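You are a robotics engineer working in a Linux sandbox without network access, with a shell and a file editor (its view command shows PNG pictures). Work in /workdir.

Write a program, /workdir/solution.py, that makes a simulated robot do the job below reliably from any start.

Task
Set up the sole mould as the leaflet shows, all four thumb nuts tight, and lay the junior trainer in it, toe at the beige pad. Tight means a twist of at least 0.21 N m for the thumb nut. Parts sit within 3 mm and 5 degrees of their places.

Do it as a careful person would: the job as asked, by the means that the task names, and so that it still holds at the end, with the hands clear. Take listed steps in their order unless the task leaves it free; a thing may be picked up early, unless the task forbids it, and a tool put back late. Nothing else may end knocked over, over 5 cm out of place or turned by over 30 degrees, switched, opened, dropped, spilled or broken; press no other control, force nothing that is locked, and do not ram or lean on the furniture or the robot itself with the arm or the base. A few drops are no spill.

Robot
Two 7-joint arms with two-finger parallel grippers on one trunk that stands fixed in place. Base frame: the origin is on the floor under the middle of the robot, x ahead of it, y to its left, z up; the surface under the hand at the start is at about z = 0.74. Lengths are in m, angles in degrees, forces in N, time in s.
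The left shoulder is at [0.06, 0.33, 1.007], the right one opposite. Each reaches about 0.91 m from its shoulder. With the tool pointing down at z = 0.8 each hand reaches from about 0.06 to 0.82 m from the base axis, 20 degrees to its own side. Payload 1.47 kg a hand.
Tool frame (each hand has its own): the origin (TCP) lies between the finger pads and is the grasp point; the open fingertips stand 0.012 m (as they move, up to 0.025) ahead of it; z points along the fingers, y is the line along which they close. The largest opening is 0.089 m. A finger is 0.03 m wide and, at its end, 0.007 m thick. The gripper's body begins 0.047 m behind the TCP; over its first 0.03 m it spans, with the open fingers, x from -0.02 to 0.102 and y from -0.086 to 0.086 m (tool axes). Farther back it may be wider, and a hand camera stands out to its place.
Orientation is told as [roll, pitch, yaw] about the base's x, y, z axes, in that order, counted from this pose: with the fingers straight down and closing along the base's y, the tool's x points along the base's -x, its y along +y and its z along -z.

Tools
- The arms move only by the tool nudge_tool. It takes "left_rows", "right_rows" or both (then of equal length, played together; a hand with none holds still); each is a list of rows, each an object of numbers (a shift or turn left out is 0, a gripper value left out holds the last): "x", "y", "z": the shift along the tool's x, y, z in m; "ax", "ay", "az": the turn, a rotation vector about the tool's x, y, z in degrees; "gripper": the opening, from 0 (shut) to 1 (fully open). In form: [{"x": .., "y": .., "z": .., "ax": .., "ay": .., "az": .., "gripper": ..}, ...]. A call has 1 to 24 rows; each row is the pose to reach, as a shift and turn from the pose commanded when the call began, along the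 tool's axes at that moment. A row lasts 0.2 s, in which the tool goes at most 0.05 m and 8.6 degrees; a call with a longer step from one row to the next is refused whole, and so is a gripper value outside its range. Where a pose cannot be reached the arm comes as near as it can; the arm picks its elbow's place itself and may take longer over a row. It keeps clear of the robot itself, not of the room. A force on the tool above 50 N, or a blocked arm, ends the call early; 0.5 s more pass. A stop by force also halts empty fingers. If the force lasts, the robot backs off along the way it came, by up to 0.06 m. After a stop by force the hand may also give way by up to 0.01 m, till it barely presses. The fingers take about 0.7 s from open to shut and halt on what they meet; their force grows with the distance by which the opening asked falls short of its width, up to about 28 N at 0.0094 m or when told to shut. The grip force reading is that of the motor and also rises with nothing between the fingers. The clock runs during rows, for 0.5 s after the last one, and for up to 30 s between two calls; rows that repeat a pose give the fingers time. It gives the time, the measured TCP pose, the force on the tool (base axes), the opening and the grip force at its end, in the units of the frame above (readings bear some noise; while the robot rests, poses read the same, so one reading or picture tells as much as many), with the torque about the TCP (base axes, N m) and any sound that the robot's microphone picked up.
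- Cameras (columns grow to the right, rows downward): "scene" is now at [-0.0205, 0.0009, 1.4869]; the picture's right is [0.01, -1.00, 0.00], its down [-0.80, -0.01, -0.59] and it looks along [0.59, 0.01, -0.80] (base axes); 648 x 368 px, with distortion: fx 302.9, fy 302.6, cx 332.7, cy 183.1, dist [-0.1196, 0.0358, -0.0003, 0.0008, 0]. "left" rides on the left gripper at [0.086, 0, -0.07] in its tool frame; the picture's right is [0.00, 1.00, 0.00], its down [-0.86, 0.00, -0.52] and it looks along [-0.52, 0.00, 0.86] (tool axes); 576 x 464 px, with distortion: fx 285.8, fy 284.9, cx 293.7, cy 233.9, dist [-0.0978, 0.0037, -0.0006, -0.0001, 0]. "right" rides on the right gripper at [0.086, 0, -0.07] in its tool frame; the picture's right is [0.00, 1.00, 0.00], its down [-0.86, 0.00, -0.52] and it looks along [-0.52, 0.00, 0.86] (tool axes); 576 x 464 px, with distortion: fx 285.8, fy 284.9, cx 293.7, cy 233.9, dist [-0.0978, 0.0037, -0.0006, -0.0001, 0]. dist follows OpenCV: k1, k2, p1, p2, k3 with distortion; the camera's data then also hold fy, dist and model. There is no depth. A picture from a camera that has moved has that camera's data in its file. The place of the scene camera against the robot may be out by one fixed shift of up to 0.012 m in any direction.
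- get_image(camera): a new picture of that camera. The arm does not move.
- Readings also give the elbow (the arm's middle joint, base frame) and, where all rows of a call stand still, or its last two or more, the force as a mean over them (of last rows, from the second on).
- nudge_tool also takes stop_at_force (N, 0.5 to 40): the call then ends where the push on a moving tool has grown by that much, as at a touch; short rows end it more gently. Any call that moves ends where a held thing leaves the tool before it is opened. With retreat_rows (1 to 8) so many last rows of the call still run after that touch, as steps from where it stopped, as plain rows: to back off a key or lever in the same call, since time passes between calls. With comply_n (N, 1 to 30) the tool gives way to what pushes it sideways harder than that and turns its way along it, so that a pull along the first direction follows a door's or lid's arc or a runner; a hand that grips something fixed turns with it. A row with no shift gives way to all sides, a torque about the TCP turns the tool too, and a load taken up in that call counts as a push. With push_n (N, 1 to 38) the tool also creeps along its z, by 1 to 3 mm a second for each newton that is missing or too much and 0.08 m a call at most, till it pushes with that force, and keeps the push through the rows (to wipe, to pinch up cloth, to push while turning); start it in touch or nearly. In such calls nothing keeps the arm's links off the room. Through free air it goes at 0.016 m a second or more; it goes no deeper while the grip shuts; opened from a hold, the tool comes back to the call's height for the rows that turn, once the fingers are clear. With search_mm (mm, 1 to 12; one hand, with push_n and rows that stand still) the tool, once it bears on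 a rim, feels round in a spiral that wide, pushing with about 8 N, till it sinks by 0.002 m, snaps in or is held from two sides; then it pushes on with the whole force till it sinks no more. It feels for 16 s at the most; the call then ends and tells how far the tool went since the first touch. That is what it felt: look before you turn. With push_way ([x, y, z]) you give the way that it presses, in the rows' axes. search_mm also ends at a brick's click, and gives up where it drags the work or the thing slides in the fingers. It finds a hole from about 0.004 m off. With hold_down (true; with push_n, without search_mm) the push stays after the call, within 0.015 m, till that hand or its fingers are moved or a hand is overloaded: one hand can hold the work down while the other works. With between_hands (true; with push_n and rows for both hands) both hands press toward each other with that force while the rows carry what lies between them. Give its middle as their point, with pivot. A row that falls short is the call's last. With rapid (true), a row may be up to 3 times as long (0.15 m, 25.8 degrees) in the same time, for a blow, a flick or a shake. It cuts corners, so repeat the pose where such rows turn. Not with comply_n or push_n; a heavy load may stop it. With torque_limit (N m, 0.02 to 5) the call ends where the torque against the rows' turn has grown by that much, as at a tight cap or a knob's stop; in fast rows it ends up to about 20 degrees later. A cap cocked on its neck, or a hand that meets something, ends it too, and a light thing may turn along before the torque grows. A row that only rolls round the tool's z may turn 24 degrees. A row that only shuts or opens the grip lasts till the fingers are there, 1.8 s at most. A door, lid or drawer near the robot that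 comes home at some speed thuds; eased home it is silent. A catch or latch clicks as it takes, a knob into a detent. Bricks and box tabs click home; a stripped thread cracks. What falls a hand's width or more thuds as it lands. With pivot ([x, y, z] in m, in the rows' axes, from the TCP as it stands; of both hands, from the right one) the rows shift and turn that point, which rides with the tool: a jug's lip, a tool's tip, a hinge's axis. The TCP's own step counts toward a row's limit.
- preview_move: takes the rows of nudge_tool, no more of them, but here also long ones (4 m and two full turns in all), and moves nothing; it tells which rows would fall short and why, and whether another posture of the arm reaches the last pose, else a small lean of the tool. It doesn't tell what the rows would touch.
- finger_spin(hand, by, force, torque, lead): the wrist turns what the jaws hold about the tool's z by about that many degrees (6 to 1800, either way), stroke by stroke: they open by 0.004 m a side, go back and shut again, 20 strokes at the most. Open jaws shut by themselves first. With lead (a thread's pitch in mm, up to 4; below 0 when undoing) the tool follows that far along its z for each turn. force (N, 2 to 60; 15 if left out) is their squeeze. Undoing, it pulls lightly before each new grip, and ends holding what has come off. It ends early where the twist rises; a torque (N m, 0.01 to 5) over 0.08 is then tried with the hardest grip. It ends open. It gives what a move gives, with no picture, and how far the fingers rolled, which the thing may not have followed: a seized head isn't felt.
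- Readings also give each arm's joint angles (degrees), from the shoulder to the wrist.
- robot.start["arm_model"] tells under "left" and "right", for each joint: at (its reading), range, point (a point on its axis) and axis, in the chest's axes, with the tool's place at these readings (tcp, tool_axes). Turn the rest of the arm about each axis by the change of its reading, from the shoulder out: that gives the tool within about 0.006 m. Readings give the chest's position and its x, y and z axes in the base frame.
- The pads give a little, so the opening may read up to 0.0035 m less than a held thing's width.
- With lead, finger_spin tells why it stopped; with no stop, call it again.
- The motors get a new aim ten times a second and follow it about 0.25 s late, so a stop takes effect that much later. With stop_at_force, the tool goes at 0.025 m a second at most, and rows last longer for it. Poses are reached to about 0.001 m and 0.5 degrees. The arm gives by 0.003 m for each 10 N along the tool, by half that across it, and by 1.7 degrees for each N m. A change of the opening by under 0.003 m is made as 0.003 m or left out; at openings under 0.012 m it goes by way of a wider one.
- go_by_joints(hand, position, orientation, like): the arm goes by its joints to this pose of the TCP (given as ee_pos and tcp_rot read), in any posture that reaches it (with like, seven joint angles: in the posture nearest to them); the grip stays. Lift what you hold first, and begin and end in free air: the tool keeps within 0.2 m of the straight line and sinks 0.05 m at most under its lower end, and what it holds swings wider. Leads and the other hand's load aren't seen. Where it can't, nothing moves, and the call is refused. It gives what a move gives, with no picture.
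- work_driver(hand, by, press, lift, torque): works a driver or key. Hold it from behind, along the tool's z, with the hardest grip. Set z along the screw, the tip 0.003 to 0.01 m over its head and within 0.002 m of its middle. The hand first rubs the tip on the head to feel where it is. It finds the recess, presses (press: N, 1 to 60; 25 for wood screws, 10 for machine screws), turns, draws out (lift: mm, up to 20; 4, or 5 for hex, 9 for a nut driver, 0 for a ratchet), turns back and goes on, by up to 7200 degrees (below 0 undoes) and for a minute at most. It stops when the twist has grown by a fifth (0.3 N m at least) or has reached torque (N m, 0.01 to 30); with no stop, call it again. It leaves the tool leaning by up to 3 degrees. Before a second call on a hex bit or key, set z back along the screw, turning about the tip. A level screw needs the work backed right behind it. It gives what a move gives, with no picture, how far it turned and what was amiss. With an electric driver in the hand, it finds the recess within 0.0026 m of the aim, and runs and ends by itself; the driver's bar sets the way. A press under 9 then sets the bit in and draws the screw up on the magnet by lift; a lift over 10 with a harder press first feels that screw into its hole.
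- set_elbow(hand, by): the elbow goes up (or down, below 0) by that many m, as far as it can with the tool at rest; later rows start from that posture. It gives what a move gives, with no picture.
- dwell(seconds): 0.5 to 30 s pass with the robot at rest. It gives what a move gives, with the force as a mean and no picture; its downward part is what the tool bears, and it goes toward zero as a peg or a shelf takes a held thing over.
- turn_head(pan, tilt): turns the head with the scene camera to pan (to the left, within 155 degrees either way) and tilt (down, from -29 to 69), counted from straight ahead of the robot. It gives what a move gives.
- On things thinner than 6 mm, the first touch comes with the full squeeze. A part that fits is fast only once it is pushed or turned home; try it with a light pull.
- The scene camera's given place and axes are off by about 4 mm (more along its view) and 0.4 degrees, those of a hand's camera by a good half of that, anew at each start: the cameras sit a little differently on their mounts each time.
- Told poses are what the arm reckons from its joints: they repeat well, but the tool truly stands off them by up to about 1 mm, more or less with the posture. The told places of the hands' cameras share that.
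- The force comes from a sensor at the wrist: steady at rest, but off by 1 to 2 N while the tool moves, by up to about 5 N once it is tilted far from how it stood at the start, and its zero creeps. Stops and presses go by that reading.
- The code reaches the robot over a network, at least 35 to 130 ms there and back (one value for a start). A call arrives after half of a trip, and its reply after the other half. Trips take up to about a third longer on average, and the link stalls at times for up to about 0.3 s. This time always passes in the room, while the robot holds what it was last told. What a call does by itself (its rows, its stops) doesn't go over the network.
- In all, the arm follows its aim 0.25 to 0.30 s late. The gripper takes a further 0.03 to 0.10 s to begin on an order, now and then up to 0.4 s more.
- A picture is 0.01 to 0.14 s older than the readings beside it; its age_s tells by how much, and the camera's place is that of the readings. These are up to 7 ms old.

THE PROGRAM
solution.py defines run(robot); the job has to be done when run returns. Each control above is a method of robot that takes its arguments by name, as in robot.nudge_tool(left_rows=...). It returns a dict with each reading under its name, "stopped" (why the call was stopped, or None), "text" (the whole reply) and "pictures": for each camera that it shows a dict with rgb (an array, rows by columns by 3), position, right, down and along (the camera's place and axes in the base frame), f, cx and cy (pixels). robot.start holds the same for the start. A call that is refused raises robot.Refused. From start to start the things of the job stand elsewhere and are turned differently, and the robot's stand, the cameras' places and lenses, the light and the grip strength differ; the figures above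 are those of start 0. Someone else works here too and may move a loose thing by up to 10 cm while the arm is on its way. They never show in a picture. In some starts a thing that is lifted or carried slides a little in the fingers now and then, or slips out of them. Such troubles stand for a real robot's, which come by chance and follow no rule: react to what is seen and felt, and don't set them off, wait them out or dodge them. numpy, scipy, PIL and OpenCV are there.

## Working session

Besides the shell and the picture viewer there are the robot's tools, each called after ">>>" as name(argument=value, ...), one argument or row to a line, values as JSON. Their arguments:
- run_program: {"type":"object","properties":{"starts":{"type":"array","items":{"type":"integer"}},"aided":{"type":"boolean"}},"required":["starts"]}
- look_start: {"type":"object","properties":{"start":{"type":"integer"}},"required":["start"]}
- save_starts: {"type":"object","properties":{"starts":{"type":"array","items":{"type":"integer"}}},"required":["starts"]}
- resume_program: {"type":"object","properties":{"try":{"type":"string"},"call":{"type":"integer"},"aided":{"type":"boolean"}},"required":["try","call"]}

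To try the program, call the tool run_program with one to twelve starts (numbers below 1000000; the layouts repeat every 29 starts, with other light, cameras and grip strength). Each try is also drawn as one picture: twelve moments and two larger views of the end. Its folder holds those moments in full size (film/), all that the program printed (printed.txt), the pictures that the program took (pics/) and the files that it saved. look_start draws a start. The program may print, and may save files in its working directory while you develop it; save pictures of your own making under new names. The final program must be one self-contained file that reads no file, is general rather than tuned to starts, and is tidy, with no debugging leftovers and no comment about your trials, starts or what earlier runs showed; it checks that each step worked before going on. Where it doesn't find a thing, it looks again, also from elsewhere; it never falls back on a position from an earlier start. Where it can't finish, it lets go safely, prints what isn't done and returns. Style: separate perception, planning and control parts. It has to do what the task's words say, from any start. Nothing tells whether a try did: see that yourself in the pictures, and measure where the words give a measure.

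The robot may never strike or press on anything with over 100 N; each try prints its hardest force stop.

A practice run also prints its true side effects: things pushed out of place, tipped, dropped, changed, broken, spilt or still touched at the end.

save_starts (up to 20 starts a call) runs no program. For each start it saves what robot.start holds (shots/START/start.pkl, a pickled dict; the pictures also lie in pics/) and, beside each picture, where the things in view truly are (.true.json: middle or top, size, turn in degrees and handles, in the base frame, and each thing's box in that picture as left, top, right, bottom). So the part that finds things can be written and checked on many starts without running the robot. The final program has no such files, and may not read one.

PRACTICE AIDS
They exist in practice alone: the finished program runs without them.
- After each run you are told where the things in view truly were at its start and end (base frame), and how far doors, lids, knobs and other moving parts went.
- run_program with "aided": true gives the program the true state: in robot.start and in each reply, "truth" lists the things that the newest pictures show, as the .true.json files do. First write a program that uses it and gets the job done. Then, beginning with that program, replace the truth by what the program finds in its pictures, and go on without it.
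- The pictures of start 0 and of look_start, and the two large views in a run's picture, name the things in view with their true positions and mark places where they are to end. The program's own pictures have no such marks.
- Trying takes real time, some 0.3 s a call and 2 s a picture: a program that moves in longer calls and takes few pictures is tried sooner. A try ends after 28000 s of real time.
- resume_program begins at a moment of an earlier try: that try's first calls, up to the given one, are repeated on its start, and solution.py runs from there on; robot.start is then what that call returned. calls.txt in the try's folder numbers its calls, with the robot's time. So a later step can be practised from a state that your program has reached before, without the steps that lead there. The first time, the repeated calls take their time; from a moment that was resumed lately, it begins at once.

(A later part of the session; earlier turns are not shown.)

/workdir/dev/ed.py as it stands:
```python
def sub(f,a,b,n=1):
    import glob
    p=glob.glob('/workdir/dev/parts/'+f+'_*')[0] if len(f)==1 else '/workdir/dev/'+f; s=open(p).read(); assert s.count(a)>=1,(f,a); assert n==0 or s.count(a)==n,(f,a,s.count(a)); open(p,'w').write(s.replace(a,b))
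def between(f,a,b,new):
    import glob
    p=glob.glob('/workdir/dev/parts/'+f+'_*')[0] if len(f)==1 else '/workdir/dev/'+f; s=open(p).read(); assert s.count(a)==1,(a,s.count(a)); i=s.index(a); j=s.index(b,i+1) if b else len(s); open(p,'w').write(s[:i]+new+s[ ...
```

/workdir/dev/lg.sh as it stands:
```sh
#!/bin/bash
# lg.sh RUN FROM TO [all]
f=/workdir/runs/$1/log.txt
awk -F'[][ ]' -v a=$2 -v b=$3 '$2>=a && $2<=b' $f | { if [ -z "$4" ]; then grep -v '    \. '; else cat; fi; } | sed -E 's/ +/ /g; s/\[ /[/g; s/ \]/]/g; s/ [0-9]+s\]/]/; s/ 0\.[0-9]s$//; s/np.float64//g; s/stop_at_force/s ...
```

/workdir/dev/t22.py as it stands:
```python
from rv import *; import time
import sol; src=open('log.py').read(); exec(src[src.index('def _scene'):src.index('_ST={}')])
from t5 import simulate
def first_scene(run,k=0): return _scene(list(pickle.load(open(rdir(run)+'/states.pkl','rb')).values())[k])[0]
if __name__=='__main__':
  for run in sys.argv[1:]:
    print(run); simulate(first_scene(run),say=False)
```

>>> run_program(
  starts=[0,3,4,6,7,8,10,11,13,20],
  aided=true,
)

```text
start 0: the program ran to its end; ended at 1239 s after 690 calls; force stops 0; side effects: none; picture: runs/011_start0/film.png
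truly, at the start (base frame, m): brown sole pad middle [0.495, -0.24, 0.745], turned -90.0 degrees; wall block middle [0.766, 0.233, 0.752], turned 3.0 degrees; wall block middle [0.767, 0.29, 0.752], turned -146.0 degrees; wall block middle [0.889, 0.321, 0.752], turned -23.0 degrees; wall block middle [0.502, 0.534, 0.752], turned -100.0 degrees; wall block middle [0.351, 0.391, 0.752], turned -170.0 degrees; wall block middle [0.833, 0.401, 0.752], turned -77.0 degrees; slotted cover middle [0.759, -0.054, 0.744], turned 175.0 degrees; slotted cover middle [0.623, -0.115, 0.744], turned -102.0 degrees; yellow side pad middle [0.419, -0.109, 0.765], turned -99.0 degrees; yellow side pad middle [0.433, -0.17, 0.765], turned -87.0 degrees; grey heel pad middle [0.397, 0.288, 0.761], turned 179.0 degrees; beige toe pad middle [0.599, 0.27, 0.761], turned -138.0 degrees; heel clamp plate middle [0.441, 0.424, 0.755], turned -92.0 degrees; toe clamp plate middle [0.637, 0.567, 0.743], turned -27.0 degrees; junior trainer middle [0.575, -0.391, 0.791], turned -59.0 degrees
truly, at the end (base frame, m): brown sole pad middle [0.555, 0.06, 0.763], turned -90.0 degrees; wall block middle [0.513, -0.021, 0.77], turned -90.0 degrees; wall block middle [0.597, 0.141, 0.77], turned -90.0 degrees; wall block middle [0.513, 0.141, 0.77], turned -90.0 degrees; wall block middle [0.554, 0.141, 0.77], turned -90.0 degrees; wall block middle [0.555, -0.021, 0.77], turned 90.0 degrees; wall block middle [0.597, -0.021, 0.77], turned -90.0 degrees; slotted cover middle [0.555, -0.021, 0.786], turned 90.0 degrees; slotted cover middle [0.556, 0.141, 0.786], turned -90.0 degrees; yellow side pad middle [0.555, 0.006, 0.783], turned -90.0 degrees; yellow side pad middle [0.556, 0.114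, 0.783], turned -90.0 degrees; grey heel pad middle [0.434, 0.06, 0.779], turned -90.0 degrees; beige toe pad middle [0.676, 0.06, 0.779], turned -90.0 degrees; heel clamp plate middle [0.434, 0.06, 0.803], turned -90.0 degrees; toe clamp plate middle [0.676, 0.06, 0.803], turned -90.0 degrees; junior trainer middle [0.563, -0.388, 0.791], turned -42.0 degrees
STUCK a junior trainer could not be put in
Not done: junior trainer not in place.
t=1239 calls 690 cpu 38 [(607, 'fingers did not close on the junior '), (616, 'fingers did not close on the junior '), (625, 'fingers did not close on the junior '), (634, 'fingers did not close on the junior '), (643, 'fingers did not close on the junior '), (652, 'fingers did not close on the junior '), (661, 'fingers did not close on the junior '), (671, 'fingers did not close on the junior ')]

start 3: the program ran to its end; ended at 1196 s after 611 calls; force stops 0; side effects: none; picture: runs/011_start3/film.png
truly, at the start (base frame, m): brown sole pad middle [0.485, -0.292, 0.745], turned -87.0 degrees; wall block middle [0.534, 0.478, 0.752], turned 71.0 degrees; wall block middle [0.749, 0.006, 0.752], turned 7.0 degrees; wall block middle [0.689, 0.179, 0.752], turned -46.0 degrees; wall block middle [0.696, 0.449, 0.752], turned -7.0 degrees; wall block middle [0.694, 0.279, 0.752], turned -10.0 degrees; wall block middle [0.778, 0.399, 0.752], turned -141.0 degrees; slotted cover middle [0.624, -0.156, 0.744], turned -81.0 degrees; slotted cover middle [0.676, -0.216, 0.744], turned 91.0 degrees; yellow side pad middle [0.421, -0.153, 0.765], turned -95.0 degrees; yellow side pad middle [0.461, -0.218, 0.765], turned -93.0 degrees; grey heel pad middle [0.412, 0.189, 0.761], turned -102.0 degrees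; beige toe pad middle [0.561, 0.209, 0.761], turned -159.0 degrees; heel clamp plate middle [0.4, 0.428, 0.755], turned -92.0 degrees; toe clamp plate middle [0.544, 0.367, 0.755], turned 170.0 degrees; junior trainer middle [0.634, -0.468, 0.791], turned -147.0 degrees
truly, at the end (base frame, m): brown sole pad middle [0.555, 0.01, 0.763], turned -90.0 degrees; wall block middle [0.596, 0.091, 0.77], turned 90.0 degrees; wall block middle [0.554, -0.071, 0.77], turned -90.0 degrees; wall block middle [0.555, 0.091, 0.77], turned -90.0 degrees; wall block middle [0.513, -0.071, 0.77], turned -90.0 degrees; wall block middle [0.513, 0.091, 0.77], turned -90.0 degrees; slotted cover middle [0.624, -0.156, 0.744], turned -81.0 degrees; slotted cover middle [0.676, -0.216, 0.744], turned 91.0 degrees; yellow side pad middle [0.555, 0.064, 0.783], turned -90.0 degrees; yellow side pad middle [0.555, -0.045, 0.783], turned -90.0 degrees; grey heel pad middle [0.434, 0.01, 0.779], turned -90.0 degrees; beige toe pad middle [0.677, 0.01, 0.779], turned -90.0 degrees; heel clamp plate middle [0.434, 0.01, 0.803], turned -90.0 degrees; toe clamp plate middle [0.676, 0.011, 0.803], turned -90.0 degrees; junior trainer middle [0.64, -0.459, 0.791], turned -135.0 degrees; thumb nut middle [0.407, -0.02, 0.815], turned -87.0 degrees
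STUCK no wall block was found that a hand can take
STUCK no slotted cover was found that a hand can take
    ~~~~~~~~~^^^^^^^^^^^
  File "solution.py", line 1775, in take
    raise Mishap(f"the fingers did not close on the {plan.thing.shape.name}")
          ~~~~~~^^^^^^^^^^^^^^^^^^^^^^^^^^^^^^^^^^^^^^^^^^^^^^^^^^^^^^^^^^^^^
  File "solution.py", line 1944, in _mi
    if len(_S['mis'])>_MOST or _S['n']>1000: raise _Abort()
                                             ^^^^^^^^^^^^^^
<run_path>._Abort

t=1196 calls 611 cpu 102 [(139, 'e is no room for that grip'), (141, 'e is no room for that grip'), (538, 'fingers did not close on the junior '), (547, 'fingers did not close on the junior '), (556, 'fingers did not close on the junior '), (565, 'fingers did not close on the junior '), (574, 'fingers did not close on the junior '), (583, 'fingers did not close on the junior ')]

start 4: the program ran to its end; ended at 1146 s after 655 calls; force stops 0; side effects: none; picture: runs/011_start4/film.png
truly, at the start (base frame, m): brown sole pad middle [0.5, -0.302, 0.745], turned -83.0 degrees; wall block middle [0.832, 0.45, 0.752], turned 140.0 degrees; wall block middle [0.88, 0.304, 0.752], turned 54.0 degrees; wall block middle [0.596, 0.575, 0.752], turned 119.0 degrees; wall block middle [0.713, 0.212, 0.752], turned 58.0 degrees; wall block middle [0.757, 0.457, 0.752], turned -110.0 degrees; wall block middle [0.744, 0.29, 0.752], turned 143.0 degrees; slotted cover middle [0.668, -0.14, 0.744], turned -92.0 degrees; slotted cover middle [0.645, -0.202, 0.744], turned -92.0 degrees; yellow side pad middle [0.422, -0.134, 0.765], turned -102.0 degrees; yellow side pad middle [0.444, -0.19, 0.765], turned -93.0 degrees; grey heel pad middle [0.405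, 0.237, 0.761], turned -161.0 degrees; beige toe pad middle [0.569, 0.219, 0.761], turned -47.0 degrees; heel clamp plate middle [0.393, 0.477, 0.743], turned -163.0 degrees; toe clamp plate middle [0.57, 0.416, 0.755], turned -65.0 degrees; junior trainer middle [0.568, -0.427, 0.791], turned -98.0 degrees
truly, at the end (base frame, m): brown sole pad middle [0.554, 0.009, 0.763], turned -90.0 degrees; wall block middle [0.597, -0.071, 0.77], turned 90.0 degrees; wall block middle [0.513, -0.071, 0.77], turned 91.0 degrees; wall block middle [0.555, 0.091, 0.77], turned 90.0 degrees; wall block middle [0.597, 0.091, 0.77], turned 90.0 degrees; wall block middle [0.513, 0.091, 0.77], turned -90.0 degrees; wall block middle [0.555, -0.071, 0.77], turned 90.0 degrees; slotted cover middle [0.668, -0.14, 0.744], turned -92.0 degrees; slotted cover middle [0.645, -0.202, 0.744], turned -92.0 degrees; yellow side pad middle [0.555, 0.063, 0.783], turned -90.0 degrees; yellow side pad middle [0.556, -0.044, 0.783], turned -90.0 degrees; grey heel pad middle [0.434, 0.01, 0.779], turned -89.0 degrees; beige toe pad middle [0.677, 0.01, 0.779], turned -90.0 degrees; heel clamp plate middle [0.434, 0.009, 0.802], turned -90.0 degrees; toe clamp plate middle [0.676, 0.01, 0.803], turned -90.0 degrees; junior trainer middle [0.561, -0.425, 0.791], turned -82.0 degrees
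STUCK no slotted cover was found that a hand can take
    ~~~~~~~~~^^^^^^^^^^^
  File "solution.py", line 1775, in take
    raise Mishap(f"the fingers did not close on the {plan.thing.shape.name}")
          ~~~~~~^^^^^^^^^^^^^^^^^^^^^^^^^^^^^^^^^^^^^^^^^^^^^^^^^^^^^^^^^^^^^
  File "solution.py", line 1944, in _mi
    if len(_S['mis'])>_MOST or _S['n']>1000: raise _Abort()
                                             ^^^^^^^^^^^^^^
<run_path>._Abort

t=1146 calls 655 cpu 98 [(130, 'left arm did not get through (stoppe'), (177, 'e is no room for that grip'), (272, 'left arm did not get through (stoppe'), (599, 'fingers did not close on the junior '), (608, 'fingers did not close on the junior '), (617, 'fingers did not close on the junior '), (626, 'fingers did not close on the junior '), (635, 'fingers did not close on the junior ')]

start 6: the program ran to its end; ended at 1205 s after 678 calls; force stops 0; side effects: none; picture: runs/011_start6/film.png
truly, at the start (base frame, m): brown sole pad middle [0.495, -0.29, 0.745], turned -90.0 degrees; wall block middle [0.749, 0.178, 0.752], turned 4.0 degrees; wall block middle [0.732, 0.421, 0.752], turned 172.0 degrees; wall block middle [0.702, 0.485, 0.752], turned -46.0 degrees; wall block middle [0.711, 0.324, 0.752], turned -167.0 degrees; wall block middle [0.686, 0.169, 0.752], turned 138.0 degrees; wall block middle [0.687, 0.232, 0.752], turned 19.0 degrees; slotted cover middle [0.686, -0.14, 0.744], turned -87.0 degrees; slotted cover middle [0.69, -0.209, 0.744], turned -93.0 degrees; yellow side pad middle [0.415, -0.153, 0.765], turned -81.0 degrees; yellow side pad middle [0.517, -0.207, 0.765], turned -95.0 degrees; grey heel pad middle [0.414, 0.224, 0.761], turned -100.0 degrees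; beige toe pad middle [0.583, 0.218, 0.761], turned -71.0 degrees; heel clamp plate middle [0.432, 0.417, 0.75], turned -18.0 degrees; toe clamp plate middle [0.595, 0.372, 0.755], turned -98.0 degrees; junior trainer middle [0.498, -0.47, 0.791], turned 146.0 degrees
truly, at the end (base frame, m): brown sole pad middle [0.554, 0.01, 0.763], turned -90.0 degrees; wall block middle [0.513, 0.091, 0.77], turned -90.0 degrees; wall block middle [0.512, -0.071, 0.77], turned 90.0 degrees; wall block middle [0.555, 0.09, 0.77], turned -90.0 degrees; wall block middle [0.597, -0.071, 0.77], turned 90.0 degrees; wall block middle [0.555, -0.071, 0.77], turned 90.0 degrees; wall block middle [0.596, 0.091, 0.77], turned 90.0 degrees; slotted cover middle [0.555, 0.091, 0.786], turned -89.0 degrees; slotted cover middle [0.556, -0.071, 0.786], turned -90.0 degrees; yellow side pad middle [0.555, 0.064, 0.783], turned -90.0 degrees; yellow side pad middle [0.555, -0.044, 0.783], turned -90.0 degrees; grey heel pad middle [0.434, 0.009, 0.779], turned -90.0 degrees; beige toe pad middle [0.676, 0.01, 0.779], turned -90.0 degrees; heel clamp plate middle [0.434, 0.01, 0.803], turned -90.0 degrees; toe clamp plate middle [0.677, 0.009, 0.803], turned -90.0 degrees; junior trainer middle [0.506, -0.467, 0.791], turned 164.0 degrees
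    ~~~~~~~~~^^^^^^^^^^^
  File "solution.py", line 1775, in take
    raise Mishap(f"the fingers did not close on the {plan.thing.shape.name}")
          ~~~~~~^^^^^^^^^^^^^^^^^^^^^^^^^^^^^^^^^^^^^^^^^^^^^^^^^^^^^^^^^^^^^
  File "solution.py", line 1944, in _mi
    if len(_S['mis'])>_MOST or _S['n']>1000: raise _Abort()
                                             ^^^^^^^^^^^^^^
<run_path>._Abort

t=1205 calls 678 cpu 38 [(288, 'heel clamp plate cannot be put in as'), (596, 'fingers did not close on the junior '), (605, 'fingers did not close on the junior '), (614, 'fingers did not close on the junior '), (623, 'fingers did not close on the junior '), (632, 'fingers did not close on the junior '), (641, 'fingers did not close on the junior '), (651, 'fingers did not close on the junior ')]

start 7: the program ran to its end; ended at 264 s after 132 calls; force stops 0; side effects: none; picture: runs/011_start7/film.png
truly, at the start (base frame, m): brown sole pad middle [0.474, -0.426, 0.745], turned -92.0 degrees; wall block middle [0.772, -0.119, 0.752], turned 123.0 degrees; wall block middle [0.627, 0.436, 0.752], turned -136.0 degrees; wall block middle [0.751, 0.215, 0.752], turned 164.0 degrees; wall block middle [0.74, 0.451, 0.752], turned -118.0 degrees; wall block middle [0.857, 0.234, 0.752], turned 160.0 degrees; wall block middle [0.737, 0.337, 0.752], turned -153.0 degrees; slotted cover middle [0.695, -0.247, 0.744], turned -85.0 degrees; slotted cover middle [0.614, -0.316, 0.744], turned -91.0 degrees; yellow side pad middle [0.429, -0.229, 0.765], turned -88.0 degrees; yellow side pad middle [0.438, -0.3, 0.765], turned -96.0 degrees; grey heel pad middle [0.436, 0.107, 0.761], turned 100.0 degrees; beige toe pad middle [0.576, 0.099, 0.761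], turned -88.0 degrees; heel clamp plate middle [0.411, 0.307, 0.755], turned 163.0 degrees; toe clamp plate middle [0.576, 0.274, 0.755], turned -84.0 degrees; junior trainer middle [0.521, -0.559, 0.791], turned -103.0 degrees
truly, at the end (base frame, m): brown sole pad middle [0.784, 0.332, 0.762], turned -102.0 degrees; wall block middle [0.772, -0.119, 0.752], turned 123.0 degrees; wall block middle [0.627, 0.436, 0.752], turned -136.0 degrees; wall block middle [0.751, 0.215, 0.752], turned 164.0 degrees; wall block middle [0.74, 0.451, 0.752], turned -118.0 degrees; wall block middle [0.857, 0.234, 0.752], turned 160.0 degrees; slotted cover middle [0.695, -0.247, 0.744], turned -85.0 degrees; slotted cover middle [0.614, -0.316, 0.744], turned -91.0 degrees; yellow side pad middle [0.429, -0.229, 0.765], turned -88.0 degrees; yellow side pad middle [0.438, -0.3, 0.765], turned -96.0 degrees; grey heel pad middle [0.436, 0.107, 0.761], turned 100.0 degrees; beige toe pad middle [0.576, 0.099, 0.761], turned -88.0 degrees; heel clamp plate middle [0.411, 0.307, 0.755], turned 163.0 degrees; toe clamp plate middle [0.576, 0.274, 0.755], turned -84.0 degrees; junior trainer middle [0.521, -0.559, 0.791], turned -103.0 degrees; thumb nut middle [0.624, -0.368, 0.749], turned 70.0 degrees
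 File "solution.py", line 1464, in travel
    raise Mishap(f"the {self.hand} arm did not get through ({self.readings['stopped']})")
          ~~~~~~^^^^^^^^^^^^^^^^^^^^^^^^^^^^^^^^^^^^^^^^^^^^^^^^^^^^^^^^^^^^^^^^^^^^^^^^^
  File "solution.py", line 1944, in _mi
    if len(_S['mis'])>_MOST or _S['n']>1000: raise _Abort()
                                             ^^^^^^^^^^^^^^
<run_path>._Abort

t=264 calls 132 cpu 32 [(49, 'sole pad did not come up'), (72, 'sole pad did not come up'), (115, 'left arm did not get through (None)'), (116, 'left arm did not get through (None)'), (120, 'left arm did not get through (None)'), (122, 'left arm did not get through (None)'), (124, 'left arm did not get through (None)'), (126, 'left arm did not get through (None)')]

start 8: the program ran to its end; ended at 1123 s after 662 calls; force stops 0; side effects: none; picture: runs/011_start8/film.png
truly, at the start (base frame, m): brown sole pad middle [0.466, -0.172, 0.745], turned -88.0 degrees; wall block middle [0.8, 0.479, 0.752], turned 171.0 degrees; wall block middle [0.704, 0.268, 0.752], turned -108.0 degrees; wall block middle [0.741, 0.45, 0.752], turned 17.0 degrees; wall block middle [0.647, 0.304, 0.752], turned -64.0 degrees; wall block middle [0.828, 0.553, 0.752], turned 132.0 degrees; wall block middle [0.688, 0.389, 0.752], turned -141.0 degrees; slotted cover middle [0.773, 0.033, 0.744], turned 0.0 degrees; slotted cover middle [0.856, -0.292, 0.744], turned 156.0 degrees; yellow side pad middle [0.422, -0.034, 0.765], turned -82.0 degrees; yellow side pad middle [0.422, -0.097, 0.765], turned -94.0 degrees; grey heel pad middle [0.432, 0.326, 0.761], turned -89.0 degrees; beige toe pad middle [0.556, 0.307, 0.761], turned -87.0 degrees; heel clamp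 plate middle [0.578, 0.628, 0.743], turned 10.0 degrees; toe clamp plate middle [0.536, 0.486, 0.755], turned 80.0 degrees; junior trainer middle [0.521, -0.359, 0.791], turned -143.0 degrees
truly, at the end (base frame, m): brown sole pad middle [0.556, 0.11, 0.763], turned -90.0 degrees; wall block middle [0.514, 0.029, 0.77], turned -90.0 degrees; wall block middle [0.555, 0.191, 0.77], turned -90.0 degrees; wall block middle [0.513, 0.191, 0.77], turned 90.0 degrees; wall block middle [0.554, 0.029, 0.77], turned -90.0 degrees; wall block middle [0.597, 0.029, 0.77], turned 90.0 degrees; wall block middle [0.598, 0.191, 0.77], turned -90.0 degrees; slotted cover middle [0.554, 0.029, 0.786], turned 90.0 degrees; slotted cover middle [0.555, 0.191, 0.786], turned -90.0 degrees; yellow side pad middle [0.555, 0.164, 0.783], turned -90.0 degrees; yellow side pad middle [0.555, 0.056, 0.783], turned -90.0 degrees; grey heel pad middle [0.434, 0.109, 0.779], turned -90.0 degrees; beige toe pad middle [0.677, 0.11, 0.779], turned -90.0 degrees; heel clamp plate middle [0.578, 0.628, 0.743], turned 10.0 degrees; toe clamp plate middle [0.677, 0.11, 0.803], turned -90.0 degrees; junior trainer middle [0.527, -0.351, 0.791], turned -130.0 degrees
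STUCK no heel clamp plate was found that a hand can take
    ~~~~~~~~~^^^^^^^^^^^
  File "solution.py", line 1775, in take
    raise Mishap(f"the fingers did not close on the {plan.thing.shape.name}")
          ~~~~~~^^^^^^^^^^^^^^^^^^^^^^^^^^^^^^^^^^^^^^^^^^^^^^^^^^^^^^^^^^^^^
  File "solution.py", line 1944, in _mi
    if len(_S['mis'])>_MOST or _S['n']>1000: raise _Abort()
                                             ^^^^^^^^^^^^^^
<run_path>._Abort

t=1123 calls 662 cpu 43 [(204, 'slotted cover cannot be put in as it'), (576, 'fingers did not close on the junior '), (585, 'fingers did not close on the junior '), (594, 'fingers did not close on the junior '), (603, 'fingers did not close on the junior '), (612, 'fingers did not close on the junior '), (621, 'fingers did not close on the junior '), (632, 'fingers did not close on the junior ')]

start 10: the program ran to its end; ended at 1241 s after 724 calls; force stops 0; side effects: none; picture: runs/011_start10/film.png
truly, at the start (base frame, m): brown sole pad middle [0.507, -0.199, 0.745], turned -85.0 degrees; wall block middle [0.715, 0.284, 0.752], turned 61.0 degrees; wall block middle [0.743, 0.346, 0.752], turned -145.0 degrees; wall block middle [0.754, -0.039, 0.752], turned 112.0 degrees; wall block middle [0.753, 0.488, 0.752], turned 135.0 degrees; wall block middle [0.68, 0.449, 0.752], turned -65.0 degrees; wall block middle [0.855, 0.547, 0.752], turned -27.0 degrees; slotted cover middle [0.613, -0.049, 0.744], turned -91.0 degrees; slotted cover middle [0.632, -0.112, 0.744], turned -97.0 degrees; yellow side pad middle [0.402, -0.021, 0.765], turned -119.0 degrees; yellow side pad middle [0.439, -0.104, 0.765], turned -84.0 degrees; grey heel pad middle [0.411, 0.298, 0.761],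 turned -48.0 degrees; beige toe pad middle [0.563, 0.295, 0.761], turned -87.0 degrees; heel clamp plate middle [0.686, 0.589, 0.743], turned 88.0 degrees; toe clamp plate middle [0.556, 0.474, 0.752], turned 176.0 degrees; junior trainer middle [0.581, -0.329, 0.791], turned 98.0 degrees
truly, at the end (base frame, m): brown sole pad middle [0.556, 0.11, 0.763], turned -90.0 degrees; wall block middle [0.598, 0.19, 0.77], turned 90.0 degrees; wall block middle [0.513, 0.19, 0.77], turned -90.0 degrees; wall block middle [0.513, 0.028, 0.77], turned -90.0 degrees; wall block middle [0.556, 0.028, 0.77], turned 90.0 degrees; wall block middle [0.556, 0.19, 0.77], turned -90.0 degrees; wall block middle [0.597, 0.028, 0.77], turned -91.0 degrees; slotted cover middle [0.555, 0.028, 0.786], turned -90.0 degrees; slotted cover middle [0.554, 0.19, 0.786], turned -90.0 degrees; yellow side pad middle [0.555, 0.163, 0.783], turned -90.0 degrees; yellow side pad middle [0.556, 0.056, 0.783], turned -90.0 degrees; grey heel pad middle [0.433, 0.109, 0.779], turned -90.0 degrees; beige toe pad middle [0.676, 0.11, 0.779], turned -90.0 degrees; heel clamp plate middle [0.434, 0.109, 0.803], turned -90.0 degrees; toe clamp plate middle [0.676, 0.11, 0.803], turned -90.0 degrees; junior trainer middle [0.6, -0.132, 0.791], turned -146.0 degrees
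STUCK a junior trainer could not be put in
Not done: junior trainer not in place.
t=1241 calls 724 cpu 61 [(636, 'fingers did not close on the junior '), (645, 'fingers did not close on the junior '), (654, 'fingers did not close on the junior '), (663, 'fingers did not close on the junior '), (672, 'fingers did not close on the junior '), (681, 'fingers did not close on the junior '), (684, 'e is no room for that grip'), (694, 'fingers did not close on the junior ')]

start 11: the program ran to its end; ended at 1218 s after 687 calls; force stops 0; side effects: none; picture: runs/011_start11/film.png
truly, at the start (base frame, m): brown sole pad middle [0.494, -0.294, 0.745], turned -93.0 degrees; wall block middle [0.699, 0.168, 0.752], turned -74.0 degrees; wall block middle [0.769, -0.116, 0.752], turned 86.0 degrees; wall block middle [0.787, 0.346, 0.752], turned -171.0 degrees; wall block middle [0.715, 0.239, 0.752], turned 96.0 degrees; wall block middle [0.859, 0.439, 0.752], turned 128.0 degrees; wall block middle [0.767, 0.211, 0.752], turned 163.0 degrees; slotted cover middle [0.612, -0.146, 0.744], turned -97.0 degrees; slotted cover middle [0.624, -0.22, 0.744], turned -89.0 degrees; yellow side pad middle [0.434, -0.144, 0.765], turned -96.0 degrees; yellow side pad middle [0.423, -0.199, 0.765], turned -89.0 degrees; grey heel pad middle [0.445, 0.221, 0.761], turned -83.0 degrees; beige toe pad middle [0.587, 0.224, 0.761], turned 94.0 degrees; heel clamp plate middle [0.451, 0.434, 0.752], turned -38.0 degrees; toe clamp plate middle [0.607, 0.449, 0.755], turned -60.0 degrees; junior trainer middle [0.492, -0.483, 0.791], turned 179.0 degrees
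truly, at the end (base frame, m): brown sole pad middle [0.555, 0.01, 0.763], turned -90.0 degrees; wall block middle [0.555, -0.071, 0.77], turned -90.0 degrees; wall block middle [0.513, 0.091, 0.77], turned 91.0 degrees; wall block middle [0.597, 0.091, 0.77], turned 90.0 degrees; wall block middle [0.555, 0.091, 0.77], turned 90.0 degrees; wall block middle [0.597, -0.071, 0.77], turned 90.0 degrees; wall block middle [0.513, -0.071, 0.77], turned 91.0 degrees; slotted cover middle [0.555, -0.071, 0.786], turned -90.0 degrees; slotted cover middle [0.555, 0.091, 0.786], turned -90.0 degrees; yellow side pad middle [0.555, -0.044, 0.783], turned -90.0 degrees; yellow side pad middle [0.555, 0.063, 0.783], turned -90.0 degrees; grey heel pad middle [0.434, 0.01, 0.779], turned -91.0 degrees; beige toe pad middle [0.676, 0.01, 0.779], turned -90.0 degrees; heel clamp plate middle [0.434, 0.009, 0.803], turned -90.0 degrees; toe clamp plate middle [0.677, 0.009, 0.803], turned -90.0 degrees; junior trainer middle [0.495, -0.479, 0.791], turned -169.0 degrees
    ~~~~~~~~~^^^^^^^^^^^
  File "solution.py", line 1775, in take
    raise Mishap(f"the fingers did not close on the {plan.thing.shape.name}")
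          ~~~~~~^^^^^^^^^^^^^^^^^^^^^^^^^^^^^^^^^^^^^^^^^^^^^^^^^^^^^^^^^^^^^
  File "solution.py", line 1944, in _mi
    if len(_S['mis'])>_MOST or _S['n']>1000: raise _Abort()
                                             ^^^^^^^^^^^^^^
<run_path>._Abort

t=1218 calls 687 cpu 43 [(43, 'sole pad has been moved'), (45, 'sole pad has been moved'), (614, 'fingers did not close on the junior '), (623, 'fingers did not close on the junior '), (632, 'fingers did not close on the junior '), (641, 'fingers did not close on the junior '), (650, 'fingers did not close on the junior '), (659, 'fingers did not close on the junior ')]

start 13: the program ran to its end; ended at 1434 s after 793 calls; force stops 0; side effects: none; picture: runs/011_start13/film.png
truly, at the start (base frame, m): brown sole pad middle [0.527, -0.249, 0.745], turned -90.0 degrees; wall block middle [0.78, 0.284, 0.752], turned 81.0 degrees; wall block middle [0.726, 0.305, 0.752], turned 84.0 degrees; wall block middle [0.518, 0.543, 0.752], turned -145.0 degrees; wall block middle [0.744, 0.212, 0.752], turned 123.0 degrees; wall block middle [0.767, 0.443, 0.752], turned -78.0 degrees; wall block middle [0.731, 0.502, 0.752], turned -76.0 degrees; slotted cover middle [0.671, -0.094, 0.744], turned -89.0 degrees; slotted cover middle [0.675, -0.159, 0.744], turned -88.0 degrees; yellow side pad middle [0.47, -0.083, 0.765], turned -100.0 degrees; yellow side pad middle [0.48, -0.149, 0.765], turned -85.0 degrees; grey heel pad middle [0.483, 0.246, 0.761], turned -89.0 degrees; beige toe pad middle [0.614, 0.267, 0.761], turned -89.0 degrees; heel clamp plate middle [0.467, 0.427, 0.755], turned -91.0 degrees; toe clamp plate middle [0.856, 0.54, 0.743], turned -170.0 degrees; junior trainer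 middle [0.577, -0.422, 0.791], turned 27.0 degrees
truly, at the end (base frame, m): brown sole pad middle [0.605, 0.06, 0.763], turned -90.0 degrees; wall block middle [0.647, -0.021, 0.77], turned 90.0 degrees; wall block middle [0.647, 0.141, 0.77], turned 90.0 degrees; wall block middle [0.564, -0.021, 0.77], turned 90.0 degrees; wall block middle [0.605, -0.021, 0.77], turned 90.0 degrees; wall block middle [0.563, 0.141, 0.77], turned -90.0 degrees; wall block middle [0.604, 0.141, 0.77], turned -90.0 degrees; slotted cover middle [0.605, -0.021, 0.786], turned -90.0 degrees; slotted cover middle [0.605, 0.14, 0.786], turned -90.0 degrees; yellow side pad middle [0.606, 0.006, 0.783], turned -90.0 degrees; yellow side pad middle [0.605, 0.114, 0.783], turned -90.0 degrees; grey heel pad middle [0.484, 0.06, 0.779], turned -90.0 degrees; beige toe pad middle [0.726, 0.06, 0.779], turned -90.0 degrees; heel clamp plate middle [0.484, 0.06, 0.803], turned -90.0 degrees; toe clamp plate middle [0.727, 0.059, 0.803], turned -90.0 degrees; junior trainer middle [0.58, -0.435, 0.791], turned 37.0 degrees
STUCK a junior trainer could not be put in
Not done: junior trainer not in place.
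t=1434 calls 793 cpu 36 [(708, 'fingers did not close on the junior '), (717, 'fingers did not close on the junior '), (726, 'fingers did not close on the junior '), (735, 'fingers did not close on the junior '), (745, 'fingers did not close on the junior '), (754, 'fingers did not close on the junior '), (763, 'fingers did not close on the junior '), (772, 'fingers did not close on the junior ')]

start 20: the program ran to its end; ended at 1022 s after 545 calls; force stops 0; side effects: none; picture: runs/011_start20/film.png
truly, at the start (base frame, m): brown sole pad middle [0.529, -0.289, 0.745], turned -90.0 degrees; wall block middle [0.744, 0.32, 0.752], turned -135.0 degrees; wall block middle [0.765, 0.207, 0.752], turned -138.0 degrees; wall block middle [0.856, 0.384, 0.752], turned 103.0 degrees; wall block middle [0.85, 0.292, 0.752], turned 115.0 degrees; wall block middle [0.504, 0.517, 0.752], turned 142.0 degrees; wall block middle [0.742, 0.531, 0.752], turned 121.0 degrees; slotted cover middle [0.723, -0.14, 0.744], turned 93.0 degrees; slotted cover middle [0.71, -0.216, 0.744], turned -93.0 degrees; yellow side pad middle [0.471, -0.122, 0.765], turned 70.0 degrees; yellow side pad middle [0.53, -0.196, 0.765], turned -75.0 degrees; grey heel pad middle [0.469, 0.205, 0.761], turned 154.0 degrees; beige toe pad middle [0.671, 0.21, 0.761], turned 92.0 degrees; heel clamp plate middle [0.491, 0.367, 0.755], turned -74.0 degrees; toe clamp plate middle [0.611, 0.413, 0.755], turned -76.0 degrees; junior trainer middle [0.598, -0.47, 0.791], turned 162.0 degrees
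truly, at the end (base frame, m): brown sole pad middle [0.606, 0.01, 0.763], turned -90.0 degrees; wall block middle [0.646, 0.091, 0.77], turned -90.0 degrees; wall block middle [0.563, 0.091, 0.77], turned -90.0 degrees; wall block middle [0.563, -0.071, 0.77], turned 90.0 degrees; wall block middle [0.648, -0.071, 0.77], turned 90.0 degrees; wall block middle [0.606, 0.091, 0.77], turned 90.0 degrees; wall block middle [0.605, -0.071, 0.77], turned 90.0 degrees; slotted cover middle [0.723, -0.14, 0.744], turned 93.0 degrees; slotted cover middle [0.71, -0.216, 0.744], turned -93.0 degrees; yellow side pad middle [0.606, 0.063, 0.783], turned 90.0 degrees; yellow side pad middle [0.605, -0.044, 0.783], turned -90.0 degrees; grey heel pad middle [0.484, 0.01, 0.779], turned -90.0 degrees; beige toe pad middle [0.726, 0.011, 0.779], turned -90.0 degrees; heel clamp plate middle [0.485, 0.009, 0.803], turned -90.0 degrees; toe clamp plate middle [0.727, 0.011, 0.803], turned -90.0 degrees; junior trainer middle [0.598, -0.47, 0.791], turned 162.0 degrees
STUCK a sole pad could not be put in
STUCK no slotted cover was found that a hand can take
Stopped: a thumb nut could not be tightened.
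Not done: slotted cover not in place, junior trainer not in place, thumb nut not tight.
t=1022 calls 545 cpu 67 [(51, 'sole pad cannot be put in as it is h'), (68, 'fingers did not close on the sole pa'), (76, 'fingers did not close on the sole pa'), (84, 'fingers did not close on the sole pa'), (92, 'fingers did not close on the sole pa'), (100, 'fingers did not close on the sole pa'), (103, 'e is no room for that grip'), (113, 'fingers did not close on the sole pa')]
```

```bash
cd /workdir/dev
W=170 ./lg.sh 011_start0 598 617 all | sed -E 's/ j \[[^]]*\]?//'; for s in 0 3 4 6 8 10 11 13; do awk '/PLAN junior/{f=1} f&&/ 1 \[.* w /{print}' ../runs/011_start$s/log.txt | sed -E 's/.* w ([0-9.]+) ([0-9.]+).*/\1\/\2/' | awk -F/ '$2>5' | head -4 | tr '\n' ' '; echo; done
```

```text
[598] . l 18 [509.7 559.5 1030.2] F [0.4, 0.1, -0.4] T [-0.02, 0.05, 0.02] w 0.0357 0.0 
[599] . r 12 [541.5 -409.8 931.7] F [-0.1, -0.2, 0.3] T [0.02, 0.01, 0.01] w 0.0617 0.0 
[600] check junior trainer d [0.11 -0.13 -0.59] [-0.03 0.03 -0.49] sup 0.90 vs truth [-0.22 1.6 -1.38] -0.2 tilt 0
[601] . r 6 [540.7 -410.2 870.5] F [0.0, -0.1, 0.3] T [0.01, 0.01, 0.01] w 0.0617 0.0 
[602] check junior trainer d [-0.44 0.06 -0.07] [0. -0.01 -0.] sup 0.90 vs truth [-0.67 1.65 -1.45] -0.2 tilt 0
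[603] . r 1 [540.6 -410.1 870.7] F [-0.2, -0.1, 0.4] T [0.02, -0.01, 0.01] w 0.0617 0.1 
[604] . r 8 {'saf': 4.5} [540.1 -409.9 839.] F [-0.2, -0.2, 0.4] T [0.03, -0.01, 0.01] w 0.0617 0.0 
[605] . r 1 [540.9 -410.9 841.8] F [-0.4, -2.6, 5.9] T [0.03, 0.12, 0.0] w 0.0264 28.1 
[606] . r 1 [540.9 -410.9 841.7] F [-0.1, -0.2, 0.1] T [0.03, 0.01, 0.01] w 0.0608 0.1 
[607] . r 4 [540.1 -409.4 870.2] F [-0.2, -0.2, 0.2] T [0.02, -0.02, 0.0] w 0.0608 0.1 
[607] MISHAP the fingers did not close on the junior trainer
[607] PLAN junior trainer right at [0. -38.] lean -8 skew 0 cost 0.3 open +15 [574.34 -389.35 739.4] yaw -59.2 tilt 0.0 -> [554.55 60.83 767.8] yaw -90.0 tilt 0.1
[608] . r 6 [548.2 -404.3 931.7] F [0.0, -0.5, 0.3] T [0.07, 0.01, -0.01] w 0.0608 0.0 
[609] check junior trainer d [-0.95 1.39 0.01] [0. -0. 2.27] sup 0.91 vs truth [-0.62 1.04 -1.43] 0.0 tilt 0
[610] . r 6 [540.6 -408.3 871.9] F [-0.2, -0.4, 0.6] T [0.06, -0.02, 0.01] w 0.0608 0.1 
[611] check junior trainer d [0.11 -0.13 -0.13] [-0.01 0.01 -0.09] sup 0.92 vs truth [-0.5 0.91 -1.56] -0.1 tilt 0
[612] . r 1 [541.7 -409. 872.5] F [-0.3, -0.6, 0.4] T [0.08, -0.04, 0.0] w 0.0608 0.1 
[613] . r 8 {'saf': 4.5} [541.1 -408.7 840.4] F [0.0, -0.5, 0.6] T [0.08, 0.0, 0.0] w 0.0608 0.1 
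[614] . r 1 [541.4 -409.2 843.2] F [0.0, -2.0, 6.2] T [0.05, 0.04, 0.03] w 0.026 26.0 
[615] . r 1 [541.1 -408.8 843.1] F [-0.2, -0.4, 0.4] T [0.06, -0.03, 0.0] w 0.0617 0.0 
[616] . r 4 [540.9 -409.1 871.3] F [0.0, -0.6, 0.2] T [0.09, 0.02, 0.0] w 0.0617 0.1 
[616] MISHAP the fingers did not close on the junior trainer
[616] PLAN junior trainer right at [0. -42.] lean 8 skew 0 cost 0.3 open +15 [573.51 -388.09 739.29] yaw -57.1 tilt 0.0 -> [554.55 60.83 767.8] yaw -90.0 tilt 0.1
[617] . r 7 [531.7 -415.6 930.4] F [0.0, 0.1, -0.1] T [-0.01, 0.01, 0.0] w 0.0617 0.0 
```

```bash
cd /workdir/dev; W=175 ./lg.sh 011_start7 39 118 all | sed -E 's/ T \[[^]]*\]//' | grep -v "^\[[0-9]*\] take_in \[\] missing" | cut -c1-175 | head -90
```

```text
[39] calib 7 [0.37 -1.5 -2.88] [-0.14 0.05 0.05] [553.89 -90.54 738.99] yaw -90.1 tilt 0.1 0.89 3.2s
[39] take_in 20 missing {} 8.9s
[39] PLAN sole pad left at [0. -48.] lean 55 skew -24 cost 32.0 open +29 [474.46 -427.11 740.02] yaw -92.3 tilt 0.1 -> [872. 376. 740.] yaw -120.0 tilt 0.0 RELAY 2.5s
[40] . r 17 [510. -560.6 1030.4] F [0.2, 0.1, 0.1] w 0.0887 0.1 j [-33 6 6 100 0 75 0] 
[41] . l 24 [393.8 -320.2 842.1] F [0.5, 0.2, 0.7] w 0.0887 0.1 j [52 46 23 88 -92 42 110] 
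[42] . l 4 [382.6 -401.4 824.1] F [0.6, 0.3, 0.9] w 0.0887 0.1 j [61 62 22 64 -92 48 103] 
[43] check sole pad d [-2.33 0.1 -0.2] [-0.03 0.09 0.23] sup 1.00 vs truth [-1.87 -1.01 -0.18] -0.1 tilt 0
[44] . l 6 [424. -422.7 789.] F [0.6, 0.2, 0.6] w 0.0887 0.0 j [62 77 22 42 -90 45 94] 
[45] check sole pad d [-0.1 0.24 -0.14] [-0. -0.01 0.01] sup 1.00 vs truth [-1.97 -0.78 -0.31] -0.1 tilt 0
[46] . l 1 [424.2 -422.7 789.5] F [0.6, 0.3, 0.9] w 0.0887 0.1 j [62 77 22 42 -90 45 94] 
[47] . l 6 {'saf': 4.5} [424.1 -423. 765.6] F [0.7, 0.2, 1.0] w 0.0887 0.1 j [63 81 21 38 -90 44 94] 
[48] . l 1 [424.5 -423.8 768.2] F [0.1, 0.6, 4.4] w 0.0645 27.2 j [63 81 21 38 -90 44 94] 
[49] . l 4 [423.9 -422.9 802.5] F [0.7, 0.2, 0.7] w 0.0 22.5 j [62 75 21 44 -88 46 94] STOP stopped in row 4 (left hand): the held thing left the tool; t
[49] MISHAP the sole pad did not come up
[50] . l 1 [423.8 -422.8 802.3] F [0.6, 0.1, 0.7] w 0.0713 0.1 j [62 75 21 44 -88 45 94] 
[51] . l 4 [423.9 -422.3 848.2] F [0.6, 0.2, 0.8] w 0.0713 0.1 j [61 70 22 48 -86 47 91] 
[52] rest sole pad NONE goal vs truth [1.03 6.22 -0.31] 2.9 tilt 0
[53] . l 13 [412.9 -342.8 953.7] F [0.1, -0.1, -0.1] w 0.0887 0.0 j [49 65 50 33 -46 78 11] 
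[55] . l 14 [407.1 -279.3 943.] F [0.1, -0.2, -0.5] w 0.0887 0.1 j [43 64 55 34 -43 92 -61] 
[57] . l 23 [365.1 -301. 942.4] F [0.2, 0.0, -0.1] w 0.0887 0.0 j [54 60 38 36 -38 90 83] 
[58] ABOUT sole pad sup 0.16 shown 0.89 d [0.71 -2.95 5.85] [-6.81 -10.36 1.61] vs truth [-4.69 -13.17 39.4] -19.7 tilt 0
[59] . l 24 [510.1 559.4 1031.8] F [-0.1, -0.1, -0.3] w 0.0887 0.0 j [-46 5 20 100 -2 75 1] 
[60] . l 1 [510.1 559.4 1031.9] F [-0.1, -0.1, -0.2] w 0.0887 0.2 j [-46 5 20 100 -2 75 1] 
[61] . r 9 [404.1 -428.6 920.7] F [0.0, -0.2, -0.2] w 0.0887 0.1 j [-25 -29 9 157 7 38 -6] 
[62] take_in [('sole pad', '[470.19 -433.01 739.66] yaw -94.9 tilt 0.0', (1.0))] missing {}
[62] PLAN sole pad left at [0. -48.] lean 55 skew -24 cost 32.3 open +29 [470.19 -433.01 739.66] yaw -94.9 tilt 0.0 -> [872. 376. 740.] yaw -120.0 tilt 0.0 RELAY 2.2s
[63] . r 9 [509.6 -560.2 1030.1] F [0.1, 0.0, 0.0] w 0.0887 0.0 j [-32 5 5 100 0 75 0] 
[64] . l 24 [393.6 -323.6 842.5] F [1.2, 0.1, 1.5] w 0.0887 0.1 j [-68 -64 125 94 29 8 39] 
[65] . l 4 [381.3 -403.5 823.4] F [0.7, 0.2, 0.7] w 0.0887 0.0 j [-74 -80 119 70 27 18 49] 
[66] check sole pad d [-0.76 -0.58 0.54] [0.01 0.04 0.08] sup 1.00 vs truth [-1.57 -0.6 0.19] 0.2 tilt 0
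[67] . l 6 [422.5 -429.1 792.6] F [0.6, -0.1, 1.3] w 0.0887 0.1 j [-87 -90 117 47 26 24 54] 
[68] check sole pad d [-0.26 -0.04 -0.63] [-0. 0.01 0.02] sup 1.00 vs truth [-1.83 -0.63 -0.44] 0.2 tilt 0
[69] . l 1 [423.6 -427.4 790.3] F [0.9, 0.2, 0.8] w 0.0887 0.2 j [-87 -90 117 47 26 24 54] 
[70] . l 7 {'saf': 4.5} [423.1 -427.5 765.3] F [0.9, 0.2, 0.7] w 0.0887 0.0 j [-89 -93 116 43 26 24 57] 
[71] . l 1 [422.4 -427.9 767.5] F [0.9, 0.3, 4.8] w 0.0648 27.7 j [-88 -93 116 44 26 24 58] 
[72] . l 4 [422.6 -427.9 805.6] F [0.8, -0.1, 0.6] w 0.0295 2.9 j [-86 -88 117 49 27 24 52] STOP stopped in row 4 (left hand): the held thing left the to
[72] MISHAP the sole pad did not come up
[73] . l 24 [811.6 362.9 887.2] F [0.8, 0.6, 0.9] w 0.0 22.5 j [-142 -74 102 89 131 74 -90] 
[74] . l 5 [831.1 400.5 780.7] F [0.7, 0.1, 0.9] w 0.0 22.3 j [-153 -84 109 77 139 70 -98] 
[75] . l 5 {'saf': 4.5} [830.8 400. 767.2] F [0.7, 0.3, 0.7] w 0.0 23.2 j [-153 -86 110 77 140 70 -99] 
[75] lower from [0.15 0.74 12.85] [0.06 -0.12 -0.14] to -0.7 of 0.0 [-0.19 0.26 -0.74] [0.11 -0.03 -0.14]
[76] . l 1 [830.8 400.1 767.2] F [0.7, 0.2, 0.6] w 0.0713 0.0 j [-153 -86 110 77 140 70 -99] 
[77] . l 4 [831. 399.7 812.] F [0.3, 0.1, 0.5] w 0.0713 0.0 j [-152 -82 107 79 136 72 -96] 
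[78] rest sole pad NONE goal vs truth [409. 815. -0.] -21.0 tilt 0
[79] . l 19 [509.7 560.3 1030.] F [0.1, -0.4, -0.2] w 0.0713 0.1 j [-146 -70 66 95 66 110 -42] 
[80] . go_by l 0 {'position': [0.5097, 0.5603, 1.03], 'orientation': [0.2, 0.1, -152.7], 'like': [(-27.11785689340754), 0, 0, 90, 0, 80, 0]} [509.5 560.6 1029.9] F [0.0, -0.2,
[81] . l 13 [806. 371.8 918.5] F [0.0, -0.2, 0.2] w 0.0887 0.1 j [-7 51 7 54 -6 61 2] 
[83] . l 14 [766.1 397.9 908.3] F [0.2, -0.2, 0.1] w 0.0887 0.1 j [-13 60 18 37 -11 83 -70] 
[85] . l 23 [769.4 342.7 907.7] F [0.0, -0.3, 0.0] w 0.0887 0.0 j [2 60 -6 36 0 83 73] 
[86] ABOUT sole pad sup 0.01 shown 1.00 d [-2.53 2.7 0.72] [0.65 1.11 -1.72] vs truth [406.37 817.89 -0.01] -22.9 tilt 0
[87] . l 14 [804.4 375. 919.9] F [0.3, -0.3, 0.3] w 0.0887 0.1 j [-7 50 6 55 -6 60 3] 
[89] . l 14 [765.4 401.2 909.3] F [0.1, -0.1, 0.0] w 0.0887 0.0 j [-14 59 18 38 -11 82 -70] 
[91] . l 23 [769.3 345. 908.5] F [-0.1, -0.3, 0.0] w 0.0887 0.0 j [2 59 -6 37 0 82 73] 
[93] . l 12 [597.6 558.6 1030.5] F [0.1, -0.4, 0.0] w 0.0887 0.0 j [-10 13 -10 94 -11 64 54] 
[95] . l 9 [597.6 358.4 1030.4] F [0.0, -0.4, 0.1] w 0.0887 0.1 j [4 8 -1 99 -15 70 78] 
[97] . l 9 [597.8 158.2 1030.3] F [0.1, -0.3, 0.2] w 0.0887 0.0 j [18 18 7 85 -18 80 98] 
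[99] . l 9 [598.1 -20.9 1030.5] F [-0.1, -0.4, -0.1] w 0.0887 0.1 j [36 46 8 40 -20 99 109] 
[101] . l 18 [509.4 560.5 1029.6] F [0.1, -0.3, -0.3] w 0.0887 0.1 j [-13 5 -15 100 2 74 -1] 
[102] . r 11 [597.4 -559. 1030.1] F [-0.2, 0.0, -0.1] w 0.0887 0.0 j [-22 13 4 94 -14 65 57] 
[103] take_in [('sole pad', '[463.46 -439.54 739.96] yaw -98.8 tilt 0.0', (1.0))] missing {}
[103] PLAN sole pad left at [0. -47.] lean 48 skew -24 cost 30.0 open +29 [463.46 -439.54 739.96] yaw -98.8 tilt 0.0 -> [872. 376. 740.] yaw -120.0 tilt 0.0 RELAY 2.0s
[104] . r 11 [509.8 -559.7 1029.8] F [0.3, 0.1, 0.3] w 0.0887 0.0 j [-31 5 4 101 0 74 0] 
[105] . l 24 [392.3 -325.5 837.7] F [0.8, -0.1, 0.7] w 0.0887 0.0 j [47 47 26 86 -85 36 98] 
[106] . l 4 [380.3 -406.1 818.9] F [0.6, 0.1, 0.7] w 0.0887 0.1 j [58 63 24 63 -85 41 91] 
[107] check sole pad d [-1.98 0.09 0.12] [0.04 0.05 0.25] sup 1.00 vs truth [-1.52 -0.45 0.08] 0.5 tilt 0
[108] . l 6 [416.8 -431.8 780.3] F [0.6, 0.1, 0.7] w 0.0887 0.0 j [61 80 25 38 -80 41 79] 
[109] check sole pad d [0.17 0.18 -0.15] [-0. -0. 0.] sup 1.00 vs truth [-1.35 -0.27 -0.07] 0.5 tilt 0
[110] . l 1 [415.4 -430.9 778.6] F [0.6, 0.1, 0.7] w 0.0887 0.0 j [61 79 25 39 -80 41 80] 
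[111] . l 4 {'saf': 4.5} [416.4 -430.5 766.7] F [0.7, -0.1, 0.9] w 0.0887 0.1 j [61 82 24 37 -80 40 80] 
[112] . l 1 [415.5 -430.6 768.5] F [-0.5, -0.3, 4.0] w 0.0648 26.2 j [61 81 24 37 -80 40 80] 
[113] . l 4 [415.9 -430.4 805.9] F [0.5, 0.1, -0.5] w 0.0617 25.2 j [60 75 25 43 -79 41 79] 
[114] . l 24 [794.9 327.7 885.9] F [0.8, 0.0, -0.6] w 0.0608 24.1 j [-8 72 -21 28 -117 -54 118] 
[115] . l 6 [795.2 327.5 886.3] F [0.8, 0.1, -0.7] w 0.0608 24.2 j [-8 72 -21 27 -117 -54 118] 
[115] MISHAP the left arm did not get through (None)
[116] . l 5 [793.5 328.3 910.8] F [0.7, 0.2, -0.4] w 0.0608 24.8 j [-7 71 -25 25 -115 -56 121] 
[116] MISHAP the left arm did not get through (None)
[117] . l 1 [793.8 327.8 910.9] F [0.7, 0.1, 0.8] w 0.0713 0.1 j [-7 71 -26 26 -114 -56 121] 
[118] . l 4 [791.6 328. 921.7] F [0.8, -0.1, 0.8] w 0.0716 0.0 j [-2 70 -44 32 -96 -61 116] 
```

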